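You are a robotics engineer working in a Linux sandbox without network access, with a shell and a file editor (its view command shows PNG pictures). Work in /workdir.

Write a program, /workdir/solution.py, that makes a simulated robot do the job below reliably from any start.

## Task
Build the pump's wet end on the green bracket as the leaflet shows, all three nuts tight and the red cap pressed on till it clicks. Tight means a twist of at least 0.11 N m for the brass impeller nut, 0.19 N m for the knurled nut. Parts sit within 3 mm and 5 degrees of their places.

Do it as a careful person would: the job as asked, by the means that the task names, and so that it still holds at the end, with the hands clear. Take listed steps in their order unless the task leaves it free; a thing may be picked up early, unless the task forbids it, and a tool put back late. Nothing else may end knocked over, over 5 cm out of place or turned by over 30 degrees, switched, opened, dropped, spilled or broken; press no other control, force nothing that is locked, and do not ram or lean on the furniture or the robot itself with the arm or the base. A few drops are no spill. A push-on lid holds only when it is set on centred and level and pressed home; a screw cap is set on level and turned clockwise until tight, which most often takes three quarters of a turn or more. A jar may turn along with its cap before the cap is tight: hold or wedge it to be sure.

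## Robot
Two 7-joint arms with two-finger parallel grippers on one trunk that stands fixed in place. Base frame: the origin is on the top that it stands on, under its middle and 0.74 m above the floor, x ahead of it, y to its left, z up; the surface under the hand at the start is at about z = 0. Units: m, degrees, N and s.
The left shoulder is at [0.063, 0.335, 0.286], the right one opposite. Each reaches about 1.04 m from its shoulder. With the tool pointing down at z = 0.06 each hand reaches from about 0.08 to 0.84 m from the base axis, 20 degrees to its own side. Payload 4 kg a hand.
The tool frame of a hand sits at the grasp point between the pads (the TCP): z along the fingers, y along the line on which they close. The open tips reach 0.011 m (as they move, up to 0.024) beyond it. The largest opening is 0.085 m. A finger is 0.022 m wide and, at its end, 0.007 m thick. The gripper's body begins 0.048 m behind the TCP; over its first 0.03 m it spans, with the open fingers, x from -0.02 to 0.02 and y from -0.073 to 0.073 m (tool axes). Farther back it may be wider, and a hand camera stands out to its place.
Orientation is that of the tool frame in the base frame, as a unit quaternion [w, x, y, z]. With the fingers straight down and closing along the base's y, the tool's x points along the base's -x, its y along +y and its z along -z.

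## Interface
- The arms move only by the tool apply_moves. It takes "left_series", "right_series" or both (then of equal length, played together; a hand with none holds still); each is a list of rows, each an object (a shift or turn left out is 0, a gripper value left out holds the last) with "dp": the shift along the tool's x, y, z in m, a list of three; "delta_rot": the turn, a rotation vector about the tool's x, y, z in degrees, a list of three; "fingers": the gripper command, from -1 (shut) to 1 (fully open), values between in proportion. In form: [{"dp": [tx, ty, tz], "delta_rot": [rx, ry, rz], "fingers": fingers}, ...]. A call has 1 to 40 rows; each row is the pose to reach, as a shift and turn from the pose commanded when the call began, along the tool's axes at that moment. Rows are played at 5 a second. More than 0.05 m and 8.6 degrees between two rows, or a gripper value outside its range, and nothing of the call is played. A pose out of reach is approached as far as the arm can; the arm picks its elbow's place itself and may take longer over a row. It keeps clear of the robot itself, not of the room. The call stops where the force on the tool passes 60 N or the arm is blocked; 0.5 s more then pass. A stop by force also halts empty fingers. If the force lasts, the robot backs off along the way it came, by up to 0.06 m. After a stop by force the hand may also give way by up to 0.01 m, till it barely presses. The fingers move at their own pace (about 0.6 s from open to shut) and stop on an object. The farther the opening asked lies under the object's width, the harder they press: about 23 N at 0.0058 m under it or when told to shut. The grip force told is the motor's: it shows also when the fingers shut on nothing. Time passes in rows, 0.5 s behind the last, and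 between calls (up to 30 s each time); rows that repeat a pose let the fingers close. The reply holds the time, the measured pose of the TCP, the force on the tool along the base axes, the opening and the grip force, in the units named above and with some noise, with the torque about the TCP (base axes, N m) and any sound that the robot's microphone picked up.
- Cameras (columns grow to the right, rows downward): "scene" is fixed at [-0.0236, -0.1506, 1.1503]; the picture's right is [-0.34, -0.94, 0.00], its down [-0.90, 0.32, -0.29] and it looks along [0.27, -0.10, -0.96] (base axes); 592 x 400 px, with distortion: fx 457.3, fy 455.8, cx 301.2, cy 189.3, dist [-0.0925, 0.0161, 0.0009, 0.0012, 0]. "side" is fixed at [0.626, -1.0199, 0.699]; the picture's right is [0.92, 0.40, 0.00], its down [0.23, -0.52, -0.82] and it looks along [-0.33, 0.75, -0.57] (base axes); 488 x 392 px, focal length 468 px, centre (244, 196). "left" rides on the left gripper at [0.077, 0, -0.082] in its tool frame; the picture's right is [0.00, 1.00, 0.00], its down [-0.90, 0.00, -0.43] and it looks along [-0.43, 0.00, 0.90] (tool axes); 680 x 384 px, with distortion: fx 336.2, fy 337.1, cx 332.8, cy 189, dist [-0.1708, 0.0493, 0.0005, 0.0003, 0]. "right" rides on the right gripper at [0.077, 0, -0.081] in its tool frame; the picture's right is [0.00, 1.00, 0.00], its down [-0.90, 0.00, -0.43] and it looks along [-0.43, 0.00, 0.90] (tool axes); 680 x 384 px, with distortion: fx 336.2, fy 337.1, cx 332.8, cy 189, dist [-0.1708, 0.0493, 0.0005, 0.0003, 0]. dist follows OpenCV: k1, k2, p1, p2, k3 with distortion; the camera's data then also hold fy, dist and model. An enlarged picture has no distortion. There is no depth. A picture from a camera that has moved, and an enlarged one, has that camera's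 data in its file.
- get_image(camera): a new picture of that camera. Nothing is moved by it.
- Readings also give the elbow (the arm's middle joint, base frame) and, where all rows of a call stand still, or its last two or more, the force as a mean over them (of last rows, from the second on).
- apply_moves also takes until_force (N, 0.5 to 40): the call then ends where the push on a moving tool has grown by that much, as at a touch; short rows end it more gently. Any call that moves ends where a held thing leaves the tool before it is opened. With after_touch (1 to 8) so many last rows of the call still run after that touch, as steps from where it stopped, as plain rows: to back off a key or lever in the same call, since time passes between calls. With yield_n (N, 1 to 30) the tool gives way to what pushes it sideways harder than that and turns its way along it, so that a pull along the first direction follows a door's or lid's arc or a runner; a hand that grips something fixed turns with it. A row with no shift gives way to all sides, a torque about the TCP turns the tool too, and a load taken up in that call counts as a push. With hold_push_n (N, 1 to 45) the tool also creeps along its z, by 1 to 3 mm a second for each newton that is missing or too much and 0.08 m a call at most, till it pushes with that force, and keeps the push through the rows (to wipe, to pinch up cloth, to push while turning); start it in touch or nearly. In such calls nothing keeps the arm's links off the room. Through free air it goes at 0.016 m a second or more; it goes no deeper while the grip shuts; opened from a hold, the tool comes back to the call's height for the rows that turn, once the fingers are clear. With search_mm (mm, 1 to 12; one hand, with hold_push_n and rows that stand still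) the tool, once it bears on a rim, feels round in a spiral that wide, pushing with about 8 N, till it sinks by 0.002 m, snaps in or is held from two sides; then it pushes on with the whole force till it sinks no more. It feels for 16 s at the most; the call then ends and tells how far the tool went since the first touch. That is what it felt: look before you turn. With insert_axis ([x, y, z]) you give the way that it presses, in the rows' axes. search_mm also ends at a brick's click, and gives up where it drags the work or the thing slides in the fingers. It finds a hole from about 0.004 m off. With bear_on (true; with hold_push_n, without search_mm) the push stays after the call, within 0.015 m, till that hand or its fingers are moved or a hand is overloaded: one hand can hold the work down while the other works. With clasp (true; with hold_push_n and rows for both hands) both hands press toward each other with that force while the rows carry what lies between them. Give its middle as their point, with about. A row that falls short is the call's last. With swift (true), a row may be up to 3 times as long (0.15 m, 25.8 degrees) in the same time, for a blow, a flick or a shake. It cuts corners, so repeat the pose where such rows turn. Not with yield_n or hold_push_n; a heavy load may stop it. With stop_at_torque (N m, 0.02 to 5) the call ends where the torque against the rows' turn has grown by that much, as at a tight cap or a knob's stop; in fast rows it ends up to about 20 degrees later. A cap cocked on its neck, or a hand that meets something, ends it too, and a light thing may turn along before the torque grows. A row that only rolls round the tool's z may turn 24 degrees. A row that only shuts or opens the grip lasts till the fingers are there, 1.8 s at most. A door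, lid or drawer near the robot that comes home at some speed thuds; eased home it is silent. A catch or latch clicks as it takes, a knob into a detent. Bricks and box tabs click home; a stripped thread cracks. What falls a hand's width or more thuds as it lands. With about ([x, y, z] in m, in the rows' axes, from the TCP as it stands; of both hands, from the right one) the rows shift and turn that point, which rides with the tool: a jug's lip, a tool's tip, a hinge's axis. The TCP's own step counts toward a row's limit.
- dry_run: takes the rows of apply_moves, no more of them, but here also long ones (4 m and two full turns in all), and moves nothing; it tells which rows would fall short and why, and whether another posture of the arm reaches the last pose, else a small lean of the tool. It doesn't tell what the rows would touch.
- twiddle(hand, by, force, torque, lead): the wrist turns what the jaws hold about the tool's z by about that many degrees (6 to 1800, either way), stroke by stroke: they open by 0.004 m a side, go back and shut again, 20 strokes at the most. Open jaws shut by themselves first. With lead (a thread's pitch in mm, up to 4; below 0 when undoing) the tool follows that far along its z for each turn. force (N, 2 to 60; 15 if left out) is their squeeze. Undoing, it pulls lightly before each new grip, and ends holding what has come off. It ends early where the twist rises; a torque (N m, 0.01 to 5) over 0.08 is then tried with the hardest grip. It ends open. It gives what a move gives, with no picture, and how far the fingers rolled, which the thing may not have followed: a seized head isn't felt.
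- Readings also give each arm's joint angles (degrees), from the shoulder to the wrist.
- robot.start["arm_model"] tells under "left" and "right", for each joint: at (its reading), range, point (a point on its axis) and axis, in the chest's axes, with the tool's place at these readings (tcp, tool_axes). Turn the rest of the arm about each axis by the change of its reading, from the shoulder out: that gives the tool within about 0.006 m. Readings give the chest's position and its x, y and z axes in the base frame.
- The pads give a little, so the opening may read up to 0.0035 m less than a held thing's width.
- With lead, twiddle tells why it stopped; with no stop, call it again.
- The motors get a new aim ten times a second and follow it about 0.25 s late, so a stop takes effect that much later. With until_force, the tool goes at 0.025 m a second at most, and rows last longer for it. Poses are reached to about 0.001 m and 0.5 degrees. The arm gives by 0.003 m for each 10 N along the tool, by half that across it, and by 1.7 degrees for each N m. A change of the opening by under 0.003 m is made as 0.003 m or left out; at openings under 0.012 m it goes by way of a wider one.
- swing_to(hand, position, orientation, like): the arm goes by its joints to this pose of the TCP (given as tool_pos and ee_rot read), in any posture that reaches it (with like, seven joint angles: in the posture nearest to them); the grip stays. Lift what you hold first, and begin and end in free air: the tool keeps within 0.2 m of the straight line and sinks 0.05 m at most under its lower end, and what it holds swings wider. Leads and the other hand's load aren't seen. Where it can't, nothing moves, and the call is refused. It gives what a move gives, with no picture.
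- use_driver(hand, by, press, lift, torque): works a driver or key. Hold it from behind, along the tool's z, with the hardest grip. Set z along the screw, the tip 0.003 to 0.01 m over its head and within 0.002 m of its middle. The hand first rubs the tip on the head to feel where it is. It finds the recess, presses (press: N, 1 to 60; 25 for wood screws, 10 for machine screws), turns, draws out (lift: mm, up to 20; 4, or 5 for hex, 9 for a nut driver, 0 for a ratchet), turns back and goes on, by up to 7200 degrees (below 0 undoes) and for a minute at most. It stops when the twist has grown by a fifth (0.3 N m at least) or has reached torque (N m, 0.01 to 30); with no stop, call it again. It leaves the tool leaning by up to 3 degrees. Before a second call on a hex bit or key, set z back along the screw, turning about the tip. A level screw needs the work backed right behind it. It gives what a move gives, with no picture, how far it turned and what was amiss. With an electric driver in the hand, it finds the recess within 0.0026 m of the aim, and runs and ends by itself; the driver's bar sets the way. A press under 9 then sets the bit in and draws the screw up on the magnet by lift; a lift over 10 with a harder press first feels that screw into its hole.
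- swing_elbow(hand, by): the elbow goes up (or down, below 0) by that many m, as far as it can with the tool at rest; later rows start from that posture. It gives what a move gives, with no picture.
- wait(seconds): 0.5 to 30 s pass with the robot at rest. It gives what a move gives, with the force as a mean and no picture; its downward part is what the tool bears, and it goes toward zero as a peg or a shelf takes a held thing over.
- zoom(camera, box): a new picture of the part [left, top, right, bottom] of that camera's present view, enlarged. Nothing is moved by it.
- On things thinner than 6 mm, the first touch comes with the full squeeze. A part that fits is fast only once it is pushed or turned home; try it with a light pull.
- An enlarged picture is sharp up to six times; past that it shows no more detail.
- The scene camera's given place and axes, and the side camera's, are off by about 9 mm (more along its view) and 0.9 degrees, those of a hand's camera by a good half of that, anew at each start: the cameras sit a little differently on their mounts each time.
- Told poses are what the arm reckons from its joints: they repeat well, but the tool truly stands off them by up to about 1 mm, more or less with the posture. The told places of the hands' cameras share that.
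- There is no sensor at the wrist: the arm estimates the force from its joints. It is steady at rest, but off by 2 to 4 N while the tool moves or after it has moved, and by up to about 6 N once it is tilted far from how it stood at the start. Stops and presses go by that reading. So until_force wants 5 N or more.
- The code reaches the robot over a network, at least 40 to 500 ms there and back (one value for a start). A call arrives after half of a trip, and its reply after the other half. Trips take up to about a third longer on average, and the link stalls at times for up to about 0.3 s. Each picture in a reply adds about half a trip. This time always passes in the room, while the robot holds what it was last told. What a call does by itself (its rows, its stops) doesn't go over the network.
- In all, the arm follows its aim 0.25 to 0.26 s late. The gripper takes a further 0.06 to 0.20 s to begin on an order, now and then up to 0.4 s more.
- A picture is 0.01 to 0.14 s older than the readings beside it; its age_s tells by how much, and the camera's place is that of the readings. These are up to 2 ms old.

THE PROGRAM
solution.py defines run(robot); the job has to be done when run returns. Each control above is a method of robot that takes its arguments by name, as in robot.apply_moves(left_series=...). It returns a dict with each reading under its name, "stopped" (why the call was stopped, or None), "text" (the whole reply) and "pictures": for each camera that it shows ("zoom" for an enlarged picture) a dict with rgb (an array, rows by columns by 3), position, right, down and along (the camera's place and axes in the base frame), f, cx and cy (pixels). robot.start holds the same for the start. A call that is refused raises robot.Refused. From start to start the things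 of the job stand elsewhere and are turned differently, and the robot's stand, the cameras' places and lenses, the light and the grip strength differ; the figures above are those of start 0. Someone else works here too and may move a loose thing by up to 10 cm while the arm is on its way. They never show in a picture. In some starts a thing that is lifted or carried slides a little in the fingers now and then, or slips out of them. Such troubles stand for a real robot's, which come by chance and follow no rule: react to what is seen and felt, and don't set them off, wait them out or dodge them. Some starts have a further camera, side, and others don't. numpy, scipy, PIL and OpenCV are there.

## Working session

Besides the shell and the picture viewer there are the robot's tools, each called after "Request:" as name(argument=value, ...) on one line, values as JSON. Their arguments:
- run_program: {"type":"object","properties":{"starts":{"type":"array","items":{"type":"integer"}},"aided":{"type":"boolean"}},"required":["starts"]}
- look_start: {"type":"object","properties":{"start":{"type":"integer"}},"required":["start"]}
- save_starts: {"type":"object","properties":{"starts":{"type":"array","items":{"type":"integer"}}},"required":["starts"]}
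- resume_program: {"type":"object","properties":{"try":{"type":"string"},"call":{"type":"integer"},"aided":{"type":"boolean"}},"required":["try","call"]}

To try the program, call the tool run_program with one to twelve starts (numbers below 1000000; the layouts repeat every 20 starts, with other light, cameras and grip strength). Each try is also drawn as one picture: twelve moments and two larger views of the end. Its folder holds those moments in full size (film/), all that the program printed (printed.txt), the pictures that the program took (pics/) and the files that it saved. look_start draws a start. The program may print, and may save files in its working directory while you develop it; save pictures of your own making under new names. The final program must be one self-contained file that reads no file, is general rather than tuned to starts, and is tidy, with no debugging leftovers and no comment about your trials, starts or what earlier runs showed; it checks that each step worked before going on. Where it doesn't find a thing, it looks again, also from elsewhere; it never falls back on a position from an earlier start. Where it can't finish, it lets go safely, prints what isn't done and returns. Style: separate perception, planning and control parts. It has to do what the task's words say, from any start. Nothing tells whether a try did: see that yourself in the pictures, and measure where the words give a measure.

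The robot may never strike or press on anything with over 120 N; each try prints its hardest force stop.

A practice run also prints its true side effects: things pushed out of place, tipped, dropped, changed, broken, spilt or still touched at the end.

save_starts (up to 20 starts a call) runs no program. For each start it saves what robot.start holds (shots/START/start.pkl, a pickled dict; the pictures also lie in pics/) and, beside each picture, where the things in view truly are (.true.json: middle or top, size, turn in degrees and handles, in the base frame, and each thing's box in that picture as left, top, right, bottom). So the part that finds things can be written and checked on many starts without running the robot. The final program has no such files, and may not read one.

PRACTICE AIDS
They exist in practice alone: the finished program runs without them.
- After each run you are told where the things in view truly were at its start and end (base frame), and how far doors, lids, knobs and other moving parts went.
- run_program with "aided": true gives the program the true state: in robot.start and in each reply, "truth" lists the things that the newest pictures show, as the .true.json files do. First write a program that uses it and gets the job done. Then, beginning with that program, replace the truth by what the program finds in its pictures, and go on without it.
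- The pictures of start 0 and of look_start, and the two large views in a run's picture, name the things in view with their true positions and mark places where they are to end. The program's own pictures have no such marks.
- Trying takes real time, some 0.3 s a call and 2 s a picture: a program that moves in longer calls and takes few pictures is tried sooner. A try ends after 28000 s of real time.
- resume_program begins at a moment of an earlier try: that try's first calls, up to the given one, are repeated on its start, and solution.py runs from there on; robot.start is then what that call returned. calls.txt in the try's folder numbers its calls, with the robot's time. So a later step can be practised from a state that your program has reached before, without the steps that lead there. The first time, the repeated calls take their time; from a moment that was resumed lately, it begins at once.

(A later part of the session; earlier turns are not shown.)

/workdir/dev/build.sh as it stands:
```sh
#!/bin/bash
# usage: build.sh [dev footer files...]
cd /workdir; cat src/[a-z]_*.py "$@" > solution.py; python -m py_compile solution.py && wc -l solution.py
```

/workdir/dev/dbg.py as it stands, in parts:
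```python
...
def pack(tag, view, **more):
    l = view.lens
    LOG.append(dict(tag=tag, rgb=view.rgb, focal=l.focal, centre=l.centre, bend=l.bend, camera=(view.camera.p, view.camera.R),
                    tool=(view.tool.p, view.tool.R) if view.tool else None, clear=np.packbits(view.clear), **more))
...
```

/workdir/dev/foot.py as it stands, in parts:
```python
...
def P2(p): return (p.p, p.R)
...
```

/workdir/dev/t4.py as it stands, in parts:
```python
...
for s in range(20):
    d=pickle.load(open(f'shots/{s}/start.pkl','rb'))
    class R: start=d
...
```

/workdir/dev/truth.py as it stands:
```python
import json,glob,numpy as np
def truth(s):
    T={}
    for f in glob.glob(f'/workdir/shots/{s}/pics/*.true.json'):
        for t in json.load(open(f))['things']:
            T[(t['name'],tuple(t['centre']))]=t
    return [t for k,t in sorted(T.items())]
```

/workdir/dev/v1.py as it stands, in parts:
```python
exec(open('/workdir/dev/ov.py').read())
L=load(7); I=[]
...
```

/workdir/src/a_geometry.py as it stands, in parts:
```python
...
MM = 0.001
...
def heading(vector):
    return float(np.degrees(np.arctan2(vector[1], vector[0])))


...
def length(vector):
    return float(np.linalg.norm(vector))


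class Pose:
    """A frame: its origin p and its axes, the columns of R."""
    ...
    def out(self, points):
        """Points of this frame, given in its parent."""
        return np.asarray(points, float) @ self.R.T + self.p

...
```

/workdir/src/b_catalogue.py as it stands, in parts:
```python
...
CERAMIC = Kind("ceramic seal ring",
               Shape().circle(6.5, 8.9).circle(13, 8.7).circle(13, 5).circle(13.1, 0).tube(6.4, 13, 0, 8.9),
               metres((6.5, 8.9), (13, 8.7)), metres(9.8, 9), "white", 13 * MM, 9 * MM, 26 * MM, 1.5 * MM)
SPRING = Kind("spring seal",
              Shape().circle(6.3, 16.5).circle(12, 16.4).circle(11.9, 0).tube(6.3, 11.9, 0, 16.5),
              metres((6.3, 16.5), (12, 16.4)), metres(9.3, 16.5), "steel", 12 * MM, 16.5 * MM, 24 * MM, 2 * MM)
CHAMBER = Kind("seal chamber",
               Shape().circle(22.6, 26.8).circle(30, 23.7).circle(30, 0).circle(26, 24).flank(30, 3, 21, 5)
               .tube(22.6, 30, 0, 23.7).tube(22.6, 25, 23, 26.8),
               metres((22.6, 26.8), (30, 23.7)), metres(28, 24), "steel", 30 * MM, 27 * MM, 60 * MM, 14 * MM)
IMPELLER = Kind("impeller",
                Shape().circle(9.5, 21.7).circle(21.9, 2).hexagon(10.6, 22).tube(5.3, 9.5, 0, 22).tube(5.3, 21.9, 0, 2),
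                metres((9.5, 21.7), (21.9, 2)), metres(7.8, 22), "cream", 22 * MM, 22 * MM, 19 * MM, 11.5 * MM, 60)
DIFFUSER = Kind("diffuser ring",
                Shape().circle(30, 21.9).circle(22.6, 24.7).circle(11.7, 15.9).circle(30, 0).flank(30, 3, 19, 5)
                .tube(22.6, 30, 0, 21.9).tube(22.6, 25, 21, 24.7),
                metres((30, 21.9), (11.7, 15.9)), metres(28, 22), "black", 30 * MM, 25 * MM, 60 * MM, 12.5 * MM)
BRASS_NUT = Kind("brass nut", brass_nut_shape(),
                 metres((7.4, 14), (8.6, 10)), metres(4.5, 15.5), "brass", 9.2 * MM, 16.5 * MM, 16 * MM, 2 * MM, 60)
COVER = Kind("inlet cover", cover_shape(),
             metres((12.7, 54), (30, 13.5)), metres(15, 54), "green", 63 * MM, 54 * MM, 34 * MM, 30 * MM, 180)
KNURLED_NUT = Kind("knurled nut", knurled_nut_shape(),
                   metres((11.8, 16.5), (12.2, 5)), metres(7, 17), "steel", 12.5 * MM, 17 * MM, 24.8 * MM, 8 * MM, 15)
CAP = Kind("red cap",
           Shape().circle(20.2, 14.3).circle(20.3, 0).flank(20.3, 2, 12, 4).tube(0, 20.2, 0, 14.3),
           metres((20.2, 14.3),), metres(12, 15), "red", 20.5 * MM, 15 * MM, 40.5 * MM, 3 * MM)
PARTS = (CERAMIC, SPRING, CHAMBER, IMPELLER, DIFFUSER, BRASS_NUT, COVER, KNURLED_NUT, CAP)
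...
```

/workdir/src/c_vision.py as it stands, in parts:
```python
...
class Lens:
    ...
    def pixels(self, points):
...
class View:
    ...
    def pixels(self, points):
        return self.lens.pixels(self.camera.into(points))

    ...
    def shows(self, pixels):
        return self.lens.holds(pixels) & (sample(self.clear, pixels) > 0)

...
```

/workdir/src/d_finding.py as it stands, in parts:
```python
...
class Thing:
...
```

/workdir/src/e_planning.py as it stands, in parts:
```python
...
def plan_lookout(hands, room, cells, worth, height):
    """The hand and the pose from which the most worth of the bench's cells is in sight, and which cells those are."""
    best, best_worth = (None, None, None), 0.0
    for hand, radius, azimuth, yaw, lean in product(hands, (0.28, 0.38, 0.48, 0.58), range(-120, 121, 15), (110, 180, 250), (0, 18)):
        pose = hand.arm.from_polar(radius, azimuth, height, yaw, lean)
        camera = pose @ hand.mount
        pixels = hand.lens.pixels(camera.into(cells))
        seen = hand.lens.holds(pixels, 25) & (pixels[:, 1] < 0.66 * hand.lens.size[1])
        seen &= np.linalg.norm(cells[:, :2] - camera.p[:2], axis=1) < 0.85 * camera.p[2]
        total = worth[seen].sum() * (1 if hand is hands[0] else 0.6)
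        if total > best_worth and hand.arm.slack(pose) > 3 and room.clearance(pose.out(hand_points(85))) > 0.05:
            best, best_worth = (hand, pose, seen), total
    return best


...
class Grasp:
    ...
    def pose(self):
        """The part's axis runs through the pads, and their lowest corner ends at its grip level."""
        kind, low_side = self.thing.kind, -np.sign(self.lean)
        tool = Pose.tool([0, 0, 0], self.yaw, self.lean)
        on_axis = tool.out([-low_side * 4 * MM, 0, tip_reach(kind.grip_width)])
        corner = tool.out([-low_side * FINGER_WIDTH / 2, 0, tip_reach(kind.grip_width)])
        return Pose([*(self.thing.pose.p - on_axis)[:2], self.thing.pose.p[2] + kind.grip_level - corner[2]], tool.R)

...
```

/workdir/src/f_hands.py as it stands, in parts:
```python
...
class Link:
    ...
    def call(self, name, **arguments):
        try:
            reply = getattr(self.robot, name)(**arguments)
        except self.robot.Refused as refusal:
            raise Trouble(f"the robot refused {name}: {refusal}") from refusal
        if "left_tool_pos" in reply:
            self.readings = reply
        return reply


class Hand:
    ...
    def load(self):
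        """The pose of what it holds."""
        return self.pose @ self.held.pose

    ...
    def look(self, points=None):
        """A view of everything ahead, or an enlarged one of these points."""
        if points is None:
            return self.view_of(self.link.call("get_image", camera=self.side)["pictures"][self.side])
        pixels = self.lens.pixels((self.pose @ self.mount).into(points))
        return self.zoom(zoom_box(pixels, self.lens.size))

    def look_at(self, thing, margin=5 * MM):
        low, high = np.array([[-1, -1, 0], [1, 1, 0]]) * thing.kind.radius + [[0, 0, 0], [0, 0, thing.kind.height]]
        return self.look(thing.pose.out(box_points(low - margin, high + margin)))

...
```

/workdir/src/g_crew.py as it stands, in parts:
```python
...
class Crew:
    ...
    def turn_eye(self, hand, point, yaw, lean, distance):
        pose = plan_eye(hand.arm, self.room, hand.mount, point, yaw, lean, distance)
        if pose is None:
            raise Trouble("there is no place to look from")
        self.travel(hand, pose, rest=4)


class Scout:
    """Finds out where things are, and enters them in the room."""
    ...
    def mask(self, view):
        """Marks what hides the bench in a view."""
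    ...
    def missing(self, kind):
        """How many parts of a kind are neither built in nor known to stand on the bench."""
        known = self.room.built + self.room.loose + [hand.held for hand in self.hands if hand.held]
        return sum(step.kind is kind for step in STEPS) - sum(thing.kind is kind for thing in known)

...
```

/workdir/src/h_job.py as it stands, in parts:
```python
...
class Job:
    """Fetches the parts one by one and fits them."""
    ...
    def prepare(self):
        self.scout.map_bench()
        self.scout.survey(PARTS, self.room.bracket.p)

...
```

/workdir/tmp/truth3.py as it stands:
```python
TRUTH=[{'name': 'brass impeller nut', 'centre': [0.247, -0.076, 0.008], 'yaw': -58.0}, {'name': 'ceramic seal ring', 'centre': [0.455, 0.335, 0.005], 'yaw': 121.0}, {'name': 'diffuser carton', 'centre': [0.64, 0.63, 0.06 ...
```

```bash
cd /workdir; grep -v "recognise" runs/010_start3/printed.txt | cut -c1-250 | head -130; grep -c recognise runs/010_start3/printed.txt
```

```text
  #1 t=1.2 apply l n=3  p=[398.4, 452.0, 500.0] yaw=0.0 F=[-0.1, 0.1, -0.9] w=85.3 q=[-3, 8, 22, 62, -3, 110, -156] 
  #2 t=10.0 swing l n=0  p=[-2.1, 684.5, 499.9] yaw=-79.9 F=[1.8, -0.3, 0.7] w=85.3 q=[-96, 9, 5, 61, -1, 110, 1] 
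  #3 t=12.1 apply r n=7  p=[283.1, -47.6, 500.1] yaw=0.0 F=[1.2, 2.8, 0.2] w=85.3 q=[50, 9, -2, 61, 0, 110, 128] 
  #4 t=23.1 swing r n=0  p=[-2.5, -684.2, 500.0] yaw=80.0 F=[0.4, 2.1, -0.7] w=85.3 q=[-97, 8, 4, 62, -1, 110, 1] 
  find_bracket (array([325.17,  89.4 ,   0.  ]), -90.3)
  leaflet [625.49 142.61   0.  ] -90.3 0.52
  leaflet [625.49 142.61   0.  ] -90.3 0.52
  cartons 0
  #11 t=33.6 swing l n=0  p=[326.3, 87.8, 499.5] yaw=137.9 F=[-0.4, 1.9, -0.7] w=85.3 q=[41, 9, -1, 61, 0, 110, 0] 
  #12 t=36.6 apply l n=11  p=[304.2, 109.9, 252.8] yaw=137.6 F=[0.4, -0.1, -0.4] w=85.3 q=[38, -3, -3, 123, 0, 46, 1] 
  cal bracket [319.0, 98.6, -4.2] yaw=-89.9 tilt=0.2 s=0.70
  #14 t=40.8 apply l n=14  p=[303.3, 46.9, 246.4] yaw=73.1 F=[0.4, 0.0, 1.2] w=85.3 q=[49, 17, -8, 99, 11, 71, 45] 
  cal bracket [318.6, 101.5, -3.2] yaw=-89.9 tilt=0.1 s=0.65
  #16 t=46.7 apply l n=23  p=[369.8, 124.3, 246.7] yaw=-156.7 F=[-1.0, -0.7, 0.7] w=85.3 q=[42, 17, 20, 100, -13, 72, -41] 
  cal bracket [319.6, 97.5, -3.7] yaw=-89.9 tilt=0.3 s=0.70
  #18 t=50.7 apply l n=14  p=[395.2, 31.2, 225.6] yaw=138.0 F=[-0.5, 0.3, 1.9] w=85.3 q=[44, 42, 4, 66, -2, 98, 2] 
  cal bracket [317.9, 100.0, -3.1] yaw=-90.0 tilt=0.3 s=0.57
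  mount [-1.17 -0.18 -3.49] [-0.18 -0.09 -0.  ] bracket [319.96  99.94  -0.31] -89.97 miss 0.24
  #20 t=54.9 apply l n=14  p=[249.9, 1.7, 420.5] yaw=-170.4 F=[0.2, 0.3, -0.7] w=85.3 q=[76, 6, 1, 82, 18, 90, -84] 
  scan 4 9.3 s; missing {'spring seal': 1, 'diffuser ring': 1, 'knurled nut': 1}
  #40 t=65.5 apply l n=12  p=[258.3, 132.7, 420.4] yaw=135.0 F=[-0.6, -1.5, 0.2] w=85.3 q=[76, -20, 18, 103, 11, 78, -14] 
  scan 4 7.6 s; missing {'diffuser ring': 1}
  #55 t=75.3 apply l n=13  p=[331.5, 403.1, 421.1] yaw=124.8 F=[0.8, -0.4, 0.6] w=85.3 q=[81, -25, 61, 91, 22, 101, 37] 
  scan 4 4.7 s; missing {'diffuser ring': 1}
  #65 t=81.1 apply l n=3  p=[408.2, 422.3, 500.7] yaw=124.7 F=[-0.6, -0.2, -0.6] w=85.3 q=[112, -24, 89, 62, 27, 116, 44] 
  #66 t=85.9 swing l n=0  p=[266.8, 35.2, 500.1] yaw=125.1 F=[-0.3, 0.0, -0.1] w=85.3 q=[56, 9, 2, 61, 0, 110, 0] 
  #67 t=88.5 apply l n=10  p=[349.7, -172.3, 419.6] yaw=119.9 F=[-0.6, 1.2, -0.8] w=85.3 q=[59, 24, -1, 57, 0, 80, 0] 
  scan 4 5.0 s; missing {'diffuser ring': 1}
  #76 t=99.3 apply l n=26  p=[436.7, 653.5, 421.8] yaw=-80.7 F=[0.7, -0.8, 1.2] w=85.3 q=[-3, 23, 46, 65, -2, 88, -54] 
  #77 t=101.7 apply l n=9  p=[300.2, 746.0, 422.3] yaw=-50.3 F=[0.1, -1.1, 1.9] w=85.3 q=[-18, 24, 54, 65, -4, 91, -62] 
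  scan 4 4.8 s; missing {'diffuser ring': 1}
  #85 t=114.2 apply l n=35  p=[349.3, -172.1, 419.2] yaw=-169.9 F=[0.4, 0.8, 0.6] w=85.3 q=[76, 38, 21, 36, 4, 102, -69] 
  scan 4 5.8 s; missing {'diffuser ring': 1}
  #97 t=124.9 apply l n=24  p=[69.6, -153.0, 419.6] yaw=26.7 F=[0.6, 0.4, 0.4] w=85.3 q=[67, 20, -17, 65, -11, 90, 70] 
  #98 t=126.6 apply l n=5  p=[59.8, -149.2, 419.4] yaw=20.1 F=[-0.1, -1.6, 0.7] w=85.3 q=[67, 21, -19, 64, -11, 92, 75] 
  scan 4 7.9 s; missing {'diffuser ring': 1}
  #113 t=139.2 apply l n=24  p=[504.2, 513.7, 420.7] yaw=-175.0 F=[-1.0, 0.1, -1.3] w=85.3 q=[0, 11, 35, 78, -15, 78, 29] 
  #114 t=142.3 apply l n=12  p=[300.7, 745.3, 421.9] yaw=-120.2 F=[1.0, 0.4, 1.4] w=85.3 q=[-18, 12, 54, 79, -13, 76, 12] 
  scan 4 5.7 s; missing {'diffuser ring': 1}
  #124 t=151.8 apply l n=18  p=[340.3, 330.2, 421.1] yaw=-110.0 F=[0.5, 1.2, 1.0] w=85.3 q=[34, -8, 12, 95, 20, 93, -92] 
  scan 4 4.4 s; missing {'diffuser ring': 1}
  #132 t=159.5 apply l n=13  p=[328.5, 61.0, 300.5] yaw=-154.9 F=[-0.1, 0.7, -1.1] w=85.3 q=[52, 9, -8, 101, 20, 70, -92] 
  scan 4 3.8 s; missing {'diffuser ring': 1}
  #138 t=169.0 apply l n=24  p=[165.7, -35.0, 299.8] yaw=41.8 F=[0.6, -0.4, -0.1] w=85.3 q=[50, 8, -12, 102, -17, 67, 84] 
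  #139 t=171.5 apply l n=5  p=[157.7, -36.8, 299.9] yaw=34.8 F=[1.3, -0.3, 0.6] w=85.3 q=[50, 9, -13, 101, -17, 69, 89] 
  scan 4 5.1 s; missing {'diffuser ring': 1}
  #148 t=181.8 apply l n=23  p=[362.8, 264.6, 300.4] yaw=-164.8 F=[-0.1, -1.9, -0.2] w=85.3 q=[15, -9, -6, 119, 12, 56, -42] 
  #149 t=185.3 apply l n=14  p=[330.2, 402.9, 301.4] yaw=-95.2 F=[0.3, -0.6, 1.7] w=85.3 q=[0, -4, -4, 115, 19, 70, -96] 
  scan 4 3.3 s; missing {'diffuser ring': 1}
  #156 t=194.4 apply l n=24  p=[331.5, 262.8, 300.9] yaw=101.7 F=[-0.2, 1.9, -0.8] w=85.3 q=[52, -12, 49, 117, -9, 66, 78] 
  #157 t=196.0 apply l n=5  p=[330.3, 258.0, 300.6] yaw=94.9 F=[-0.4, 1.6, -1.3] w=85.3 q=[56, -10, 53, 116, -10, 68, 85] 
  scan 4 3.6 s; missing {'diffuser ring': 1}
  #164 t=204.0 apply l n=18  p=[349.6, -171.9, 299.4] yaw=50.0 F=[-1.0, 0.1, 0.3] w=85.3 q=[69, 38, 38, 62, -40, 88, 95] 
  scan 4 4.4 s; missing {'diffuser ring': 1}
  #171 t=214.2 apply l n=26  p=[372.3, 599.2, 301.8] yaw=-150.7 F=[-0.2, -0.3, -0.9] w=85.3 q=[30, 21, 99, 109, -36, 64, 51] 
  #172 t=216.7 apply l n=9  p=[250.6, 659.3, 301.4] yaw=-120.2 F=[0.2, 0.2, 1.1] w=85.3 q=[24, 24, 112, 113, -34, 63, 40] 
  scan 4 4.9 s; missing {'diffuser ring': 1}
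  #181 t=223.4 apply l n=6  p=[240.3, 642.0, 501.4] yaw=-119.9 F=[0.3, -0.4, -0.9] w=85.3 q=[-5, 21, 92, 63, -24, 116, 26] 
  #182 t=228.3 swing l n=0  p=[-2.5, 684.5, 500.3] yaw=-79.9 F=[-0.2, 0.0, 0.1] w=85.3 q=[-98, 9, 4, 61, -1, 110, 1] 
  #183 t=235.8 swing r n=0  p=[265.9, -34.9, 499.9] yaw=-125.0 F=[0.1, 1.7, 0.8] w=85.3 q=[53, 9, -2, 61, 0, 110, 0] 
  #184 t=238.7 apply r n=11  p=[305.2, 75.4, 252.2] yaw=-121.0 F=[-1.4, 1.5, 0.3] w=85.3 q=[56, 16, -4, 101, 1, 48, -1] 
  cal bracket [320.2, 97.3, 5.6] yaw=-90.3 tilt=0.3 s=0.72
  #186 t=242.8 apply r n=14  p=[375.2, 90.8, 246.3] yaw=173.7 F=[-0.3, 1.8, 0.9] w=85.3 q=[53, 36, 9, 68, -13, 83, -49] 
  cal bracket [321.2, 98.3, 5.5] yaw=-90.2 tilt=0.4 s=0.69
  #188 t=248.6 apply r n=23  p=[291.1, 144.7, 246.2] yaw=-56.5 F=[1.2, 1.2, 1.1] w=85.3 q=[60, 38, -16, 66, 17, 84, 47] 
  cal bracket [320.9, 101.2, 6.3] yaw=-90.1 tilt=0.4 s=0.68
  #190 t=252.7 apply r n=14  p=[358.5, 162.0, 241.0] yaw=-121.3 F=[-0.4, 1.3, 0.9] w=85.3 q=[58, 54, -4, 34, 3, 106, -1] 
  cal bracket [322.2, 100.1, 5.8] yaw=-90.1 tilt=0.5 s=0.67
  mount [ 0.4  -2.86  5.49] [ 0.   -0.24 -0.37] bracket [320.14  99.72  -0.2 ] -89.98 miss 0.22
  #192 t=259.5 apply r n=28  p=[303.1, -469.6, 299.5] yaw=80.1 F=[0.2, 2.5, 0.5] w=85.3 q=[18, -5, 26, 116, 22, 71, -100] 
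  scan 4 3.4 s; missing {'diffuser ring': 1}
  #199 t=268.5 apply r n=23  p=[313.0, -208.0, 300.0] yaw=-120.4 F=[-0.7, 0.3, 1.5] w=85.3 q=[80, -24, 47, 122, 11, 58, 22] 
  #200 t=271.6 apply r n=12  p=[258.7, -131.4, 299.6] yaw=-65.2 F=[0.7, 2.6, 0.2] w=85.3 q=[117, -26, 66, 116, 8, 67, 61] 
  scan 4 4.2 s; missing {'diffuser ring': 1}
  #207 t=277.9 apply r n=6  p=[315.4, -75.5, 500.0] yaw=-65.1 F=[-0.7, 1.6, 2.1] w=85.3 q=[171, -19, 98, 63, 21, 113, 51] 
  #208 t=290.6 swing r n=0  p=[-2.5, -684.4, 500.0] yaw=80.0 F=[-0.6, 2.1, 0.2] w=85.3 q=[-95, 9, 7, 62, -1, 110, 1] 
  #209 t=294.9 swing l n=0  p=[240.1, 641.9, 499.8] yaw=-50.3 F=[-0.2, 0.4, 0.5] w=85.3 q=[-61, 9, 0, 61, 0, 110, -70] 
  #210 t=297.6 apply l n=10  p=[200.2, 572.0, 300.6] yaw=-49.7 F=[0.0, 0.5, 2.1] w=85.3 q=[-50, -4, -9, 114, 18, 70, -96] 
  scan 4 5.0 s; missing {'diffuser ring': 1}
=== step 0 ceramic seal ring call 217 real 186
  #219 t=306.7 apply l n=17  p=[455.7, 333.8, 80.8] yaw=-134.6 F=[-1.0, -0.2, 0.2] w=37.4 q=[-21, 34, -28, 113, 26, 38, -69] 
  scan 1 0.3 s; missing {'diffuser ring': 1}
  #222 t=309.0 apply l n=3  p=[456.6, 335.2, 40.5] yaw=-134.6 F=[-0.7, -0.7, 2.4] w=37.4 q=[-19, 39, -25, 115, 30, 32, -73] 
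  #223 t=310.2 apply l n=3  p=[455.2, 335.2, 40.7] yaw=-135.1 F=[-0.7, -0.6, 1.5] w=37.4 q=[-19, 39, -26, 115, 30, 32, -72] 
  #224 t=311.7 apply l n=3 {'until_force': 8} p=[455.3, 334.5, 25.1] yaw=-135.2 F=[-0.6, -0.1, 2.0] w=37.4 q=[-17, 41, -24, 116, 31, 30, -74] 
  #225 t=313.2 apply l n=2  p=[455.3, 334.5, 25.1] yaw=-135.2 F=[-0.5, 0.0, 1.9] w=0.0 q=[-17, 41, -24, 116, 31, 30, -74] 
  #226 t=314.7 apply l n=2  p=[455.3, 334.5, 25.1] yaw=-135.2 F=[-0.5, 0.1, 2.1] w=38.2 q=[-17, 41, -24, 116, 31, 30, -74] 
Trying the ceramic seal ring again: the fingers missed it.
  #227 t=316.4 apply l n=5  p=[454.7, 335.0, 200.9] yaw=-135.1 F=[-1.0, -1.0, -0.7] w=38.2 q=[-29, 23, -38, 104, 16, 58, -60] 
  #228 t=319.7 apply l n=13  p=[330.3, 257.1, 420.7] yaw=164.9 F=[0.3, -0.2, -1.7] w=85.3 q=[-24, -20, -22, 102, -12, 79, 17] 
  scan 4 5.8 s; missing {}
  #240 t=331.0 apply l n=26  p=[498.1, 250.1, 80.8] yaw=15.1 F=[-0.3, 0.3, 0.5] w=38.5 q=[-8, 39, -28, 104, 25, 44, 132] 
  scan 1 0.8 s; missing {}
  #244 t=333.3 apply l n=3  p=[497.3, 250.5, 41.0] yaw=15.1 F=[-0.7, -0.3, 0.7] w=38.5 q=[-6, 43, -25, 106, 28, 38, 130] 
  #245 t=334.6 apply l n=3  p=[498.7, 250.5, 40.7] yaw=15.1 F=[-1.0, -1.2, 0.2] w=38.5 q=[-6, 43, -25, 105, 28, 38, 130] 
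  #246 t=336.1 apply l n=3 {'until_force': 8} p=[498.8, 250.8, 25.0] yaw=15.1 F=[-0.7, -0.9, 3.1] w=38.5 q=[-6, 44, -24, 106, 29, 36, 129] 
  #247 t=337.6 apply l n=2  p=[498.8, 250.8, 25.1] yaw=15.1 F=[-0.8, -0.8, 3.1] w=25.9 q=[-6, 44, -24, 106, 29, 36, 129] 
  #248 t=338.8 apply l n=2  p=[499.1, 250.6, 80.6] yaw=15.1 F=[0.0, -0.5, -0.7] w=25.9 q=[-9, 39, -28, 104, 25, 44, 132] 
  #249 t=343.5 apply l n=20  p=[320.5, 101.6, 173.0] yaw=99.7 F=[0.4, -1.5, 0.0] w=25.9 q=[30, 16, -14, 116, 5, 48, 34] 
  held ceramic seal ring [0.2, 0.2, 25.6] yaw=15.1 tilt=0.8 s=0.69 was [0.6, 0.0, 25.1] 15.1
  refit [-0.25, -0.24, 0.31] 0.04 0.68
  #252 t=345.3 apply l n=3  p=[319.7, 100.7, 165.3] yaw=99.7 F=[-0.2, 0.2, 2.7] w=25.9 q=[30, 17, -14, 117, 6, 47, 33] 
  #253 t=346.5 apply l n=3  p=[320.6, 100.1, 166.2] yaw=100.2 F=[-1.2, -1.6, 0.8] w=25.9 q=[30, 17, -14, 116, 5, 48, 33] 
  #254 t=347.8 apply l n=3  p=[319.4, 99.9, 165.7] yaw=100.1 F=[0.1, -0.7, 0.7] w=25.9 q=[31, 17, -14, 117, 6, 47, 32] 
  #255 t=349.0 apply l n=3  p=[319.9, 99.9, 165.4] yaw=99.7 F=[-0.3, -0.1, 0.1] w=25.9 q=[30, 17, -14, 117, 6, 47, 33] 
  #256 t=352.9 apply l n=9 {'until_force': 10} p=[319.6, 99.6, 89.5] yaw=99.7 F=[0.4, 0.3, 1.7] w=25.9 q=[33, 26, -11, 122, 10, 32, 29] 
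  #257 t=354.4 apply l n=2  p=[319.6, 99.6, 89.6] yaw=99.7 F=[0.4, 0.3, 1.9] w=38.2 q=[33, 26, -11, 122, 10, 32, 29] 
  #258 t=356.5 apply l n=7  p=[320.4, 99.9, 175.0] yaw=99.7 F=[-1.3, -0.1, 0.0] w=38.2 q=[29, 16, -15, 116, 5, 49, 33] 
  seated ceramic seal ring [320.1, 99.5, 33.4] yaw=-90.0 tilt=0.6 s=0.80 off [0.1, -0.5, -0.3]
=== step 1 spring seal call 259 real 213
  #260 dry left hand would fall short: row 29, 30, 31 (row 29: joint 6, 7 at its end (1 is at the shoulder); short by 0.001 m and 29.0 degrees; another posture of the arm reaches the last pose)
  #262 t=364.0 apply l n=30  p=[498.3, 441.3, 79.3] yaw=-105.2 F=[-0.3, -0.3, 0.5] w=35.3 q=[4, 38, 28, 104, -25, 44, -37] 
  scan 1 0.3 s; missing {}
  #265 t=366.0 apply l n=3  p=[498.8, 441.1, 46.2] yaw=-105.3 F=[-1.2, -0.4, 0.5] w=35.3 q=[3, 42, 26, 105, -27, 40, -36] 
  #266 t=367.2 apply l n=3  p=[497.9, 442.3, 47.3] yaw=-104.8 F=[-0.3, -0.5, 0.5] w=35.3 q=[3, 41, 26, 105, -27, 40, -36] 
  #267 t=369.0 apply l n=4 {'until_force': 8} p=[497.2, 442.5, 24.4] yaw=-104.8 F=[0.2, -0.6, 1.8] w=35.3 q=[2, 44, 25, 106, -29, 37, -35] 
  #268 t=370.3 apply l n=2  p=[497.4, 442.3, 24.3] yaw=-104.8 F=[0.1, -0.8, 1.5] w=23.0 q=[2, 44, 24, 106, -29, 36, -34] 
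  #269 t=371.4 apply l n=2  p=[497.2, 442.3, 79.7] yaw=-104.9 F=[-0.1, 0.1, 0.5] w=23.0 q=[4, 38, 28, 104, -25, 44, -38] 
  #270 t=378.3 apply l n=31  p=[320.6, 99.2, 172.8] yaw=100.2 F=[-0.5, -0.9, 0.5] w=23.0 q=[30, 16, -14, 116, 5, 48, 33] 
  held spring seal [-0.7, 0.2, 24.9] yaw=-104.8 tilt=1.2 s=0.74 was [-0.2, 0.0, 25.3] -104.8
  refit [-0.02, -0.15, 0.31] 0.04 0.67
  #273 t=380.0 apply l n=3  p=[320.8, 99.1, 164.8] yaw=100.2 F=[-0.5, -0.6, 1.5] w=23.0 q=[30, 17, -14, 116, 6, 47, 33] 
  #274 t=381.3 apply l n=3  p=[320.5, 99.1, 164.6] yaw=99.7 F=[-1.7, -0.2, 1.8] w=23.0 q=[30, 17, -14, 116, 6, 47, 32] 
  #275 t=385.2 apply l n=9 {'until_force': 10} p=[319.5, 99.2, 89.3] yaw=99.7 F=[-0.6, -0.5, 1.8] w=23.0 q=[34, 26, -10, 122, 9, 32, 30] 
  #276 t=386.5 apply l n=2  p=[319.6, 99.2, 89.4] yaw=99.7 F=[-0.6, -0.6, 1.8] w=36.4 q=[34, 26, -10, 122, 9, 32, 30] 
  #277 t=388.5 apply l n=7  p=[319.6, 98.7, 174.9] yaw=99.7 F=[-1.4, 0.1, -0.2] w=36.4 q=[31, 16, -13, 115, 5, 49, 33] 
  seated spring seal [319.8, 100.0, 42.0] yaw=-90.0 tilt=0.7 s=0.74 off [-0.1, 0.0, -0.7]
=== step 2 seal chamber call 278 real 227
  #279 t=391.5 apply l n=9  p=[329.3, 90.9, 499.3] yaw=99.8 F=[-0.8, -1.0, 0.4] w=36.4 q=[30, 10, -15, 61, 3, 110, 36] 
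  #280 t=398.0 swing l n=0  p=[-2.9, 685.0, 500.1] yaw=-79.8 F=[0.5, 0.4, -0.3] w=36.4 q=[-98, 9, 3, 61, 0, 110, 1] 
297
```

```bash
cd /workdir; python - <<'EOF'
import sys; sys.path.insert(0,'/workdir/dev')
from truth import truth
open('/workdir/tmp/truthall.py','w').write('TRUTHS='+repr([[(t['name'],t['centre'][:2],t['yaw']) for t in truth(s)] for s in range(20)])+'\n')
import pickle
print([(pickle.load(open(f'shots/{s}/start.pkl','rb'))['left_tool_pos']) for s in range(20)])
p='/workdir/src/e_planning.py'; s=open(p).read()
s=s.replace("range(-120, 121, 15), (110, 180, 250), (0, 18))","range(-120, 121, 15), (140, 180, 220), (0, 18))")
open(p,'w').write(s)
EOF
cat > dev/gather.py <<'EOF'
NAMES = {'brass impeller nut': BRASS_NUT, 'ceramic seal ring': CERAMIC, 'diffuser ring': DIFFUSER, 'impeller': IMPELLER, 'inlet cover': COVER, 'knurled nut': KNURLED_NUT, 'red dust cap': CAP, 'spring seal': SPRING, 'steel seal chamber': CHAMBER}
def gscan(self, hand, views):
    for v in views: pack('scan', v, leaflet=P2(self.room.leaflet), bracket=P2(self.room.bracket))
    if not hasattr(self, 'T'):
        seen = {(t['name'], tuple(t['centre'][:2])) for t in self.truth0}
        self.T = max(TRUTHS, key=lambda T: sum((n, tuple(c)) in seen for n, c, y in T)); print('layout', TRUTHS.index(self.T))
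    for n, c, yaw in self.T:
        if n in NAMES:
            t = Thing(NAMES[n], Pose([*c, 0]))
            if any(self.mask(v).shows(v.pixels(t.pose.out(t.kind.hull))).all() for v in views):
                pack('true', hand.look_at(t, 8*MM), kind=t.kind.name, pose=P2(t.pose), yaw=yaw)
                if all(length(o.pose.p - t.pose.p) > .005 for o in self.room.loose): self.room.loose.append(t)
    print('  scan missing', {k.name: self.missing(k) for k in PARTS if self.missing(k)})
Scout.scan = gscan
def _run(robot):
    job = Job(robot); job.scout.truth0 = robot.start['truth']
    job.prepare()
    h = job.crew.active
    L = job.room.leaflet
    job.crew.turn_eye(h, job.room.bracket.out([0, .12, .05]), (job.room.bracket.yaw + 90 - heading(job.room.bracket.p - h.arm.shoulder)) % 360, 0, .5)
    pack('wide', h.look(), leaflet=P2(L), bracket=P2(job.room.bracket))
EOF
dev/build.sh dev/dbg.py dev/foot.py tmp/truthall.py dev/gather.py
```

```text
[[0.4579, 0.0427, 0.3912], [0.4404, 0.4462, 0.3835], [0.4086, 0.2109, 0.3401], [0.4244, 0.4613, 0.3965], [0.334, 0.3159, 0.3704], [0.3467, 0.1464, 0.4252], [0.5422, 0.0314, 0.3324], [0.4447, 0.4418, 0.3731], [0.4745, 0.4096, 0.3674], [0.3488, 0.3005, 0.3682], [0.4228, 0.1809, 0.3644], [0.3637, 0.095, 0.3594], [0.3662, 0.2785, 0.4014], [0.4572, 0.0485, 0.4182], [0.3456, 0.3034, 0.4024], [0.4587, 0.0342, 0.3642], [0.3162, 0.2044, 0.4026], [0.3572, 0.2897, 0.3504], [0.4597, -0.0095, 0.4139], [0.3514, 0.1351, 0.4179]]
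1687 solution.py
```

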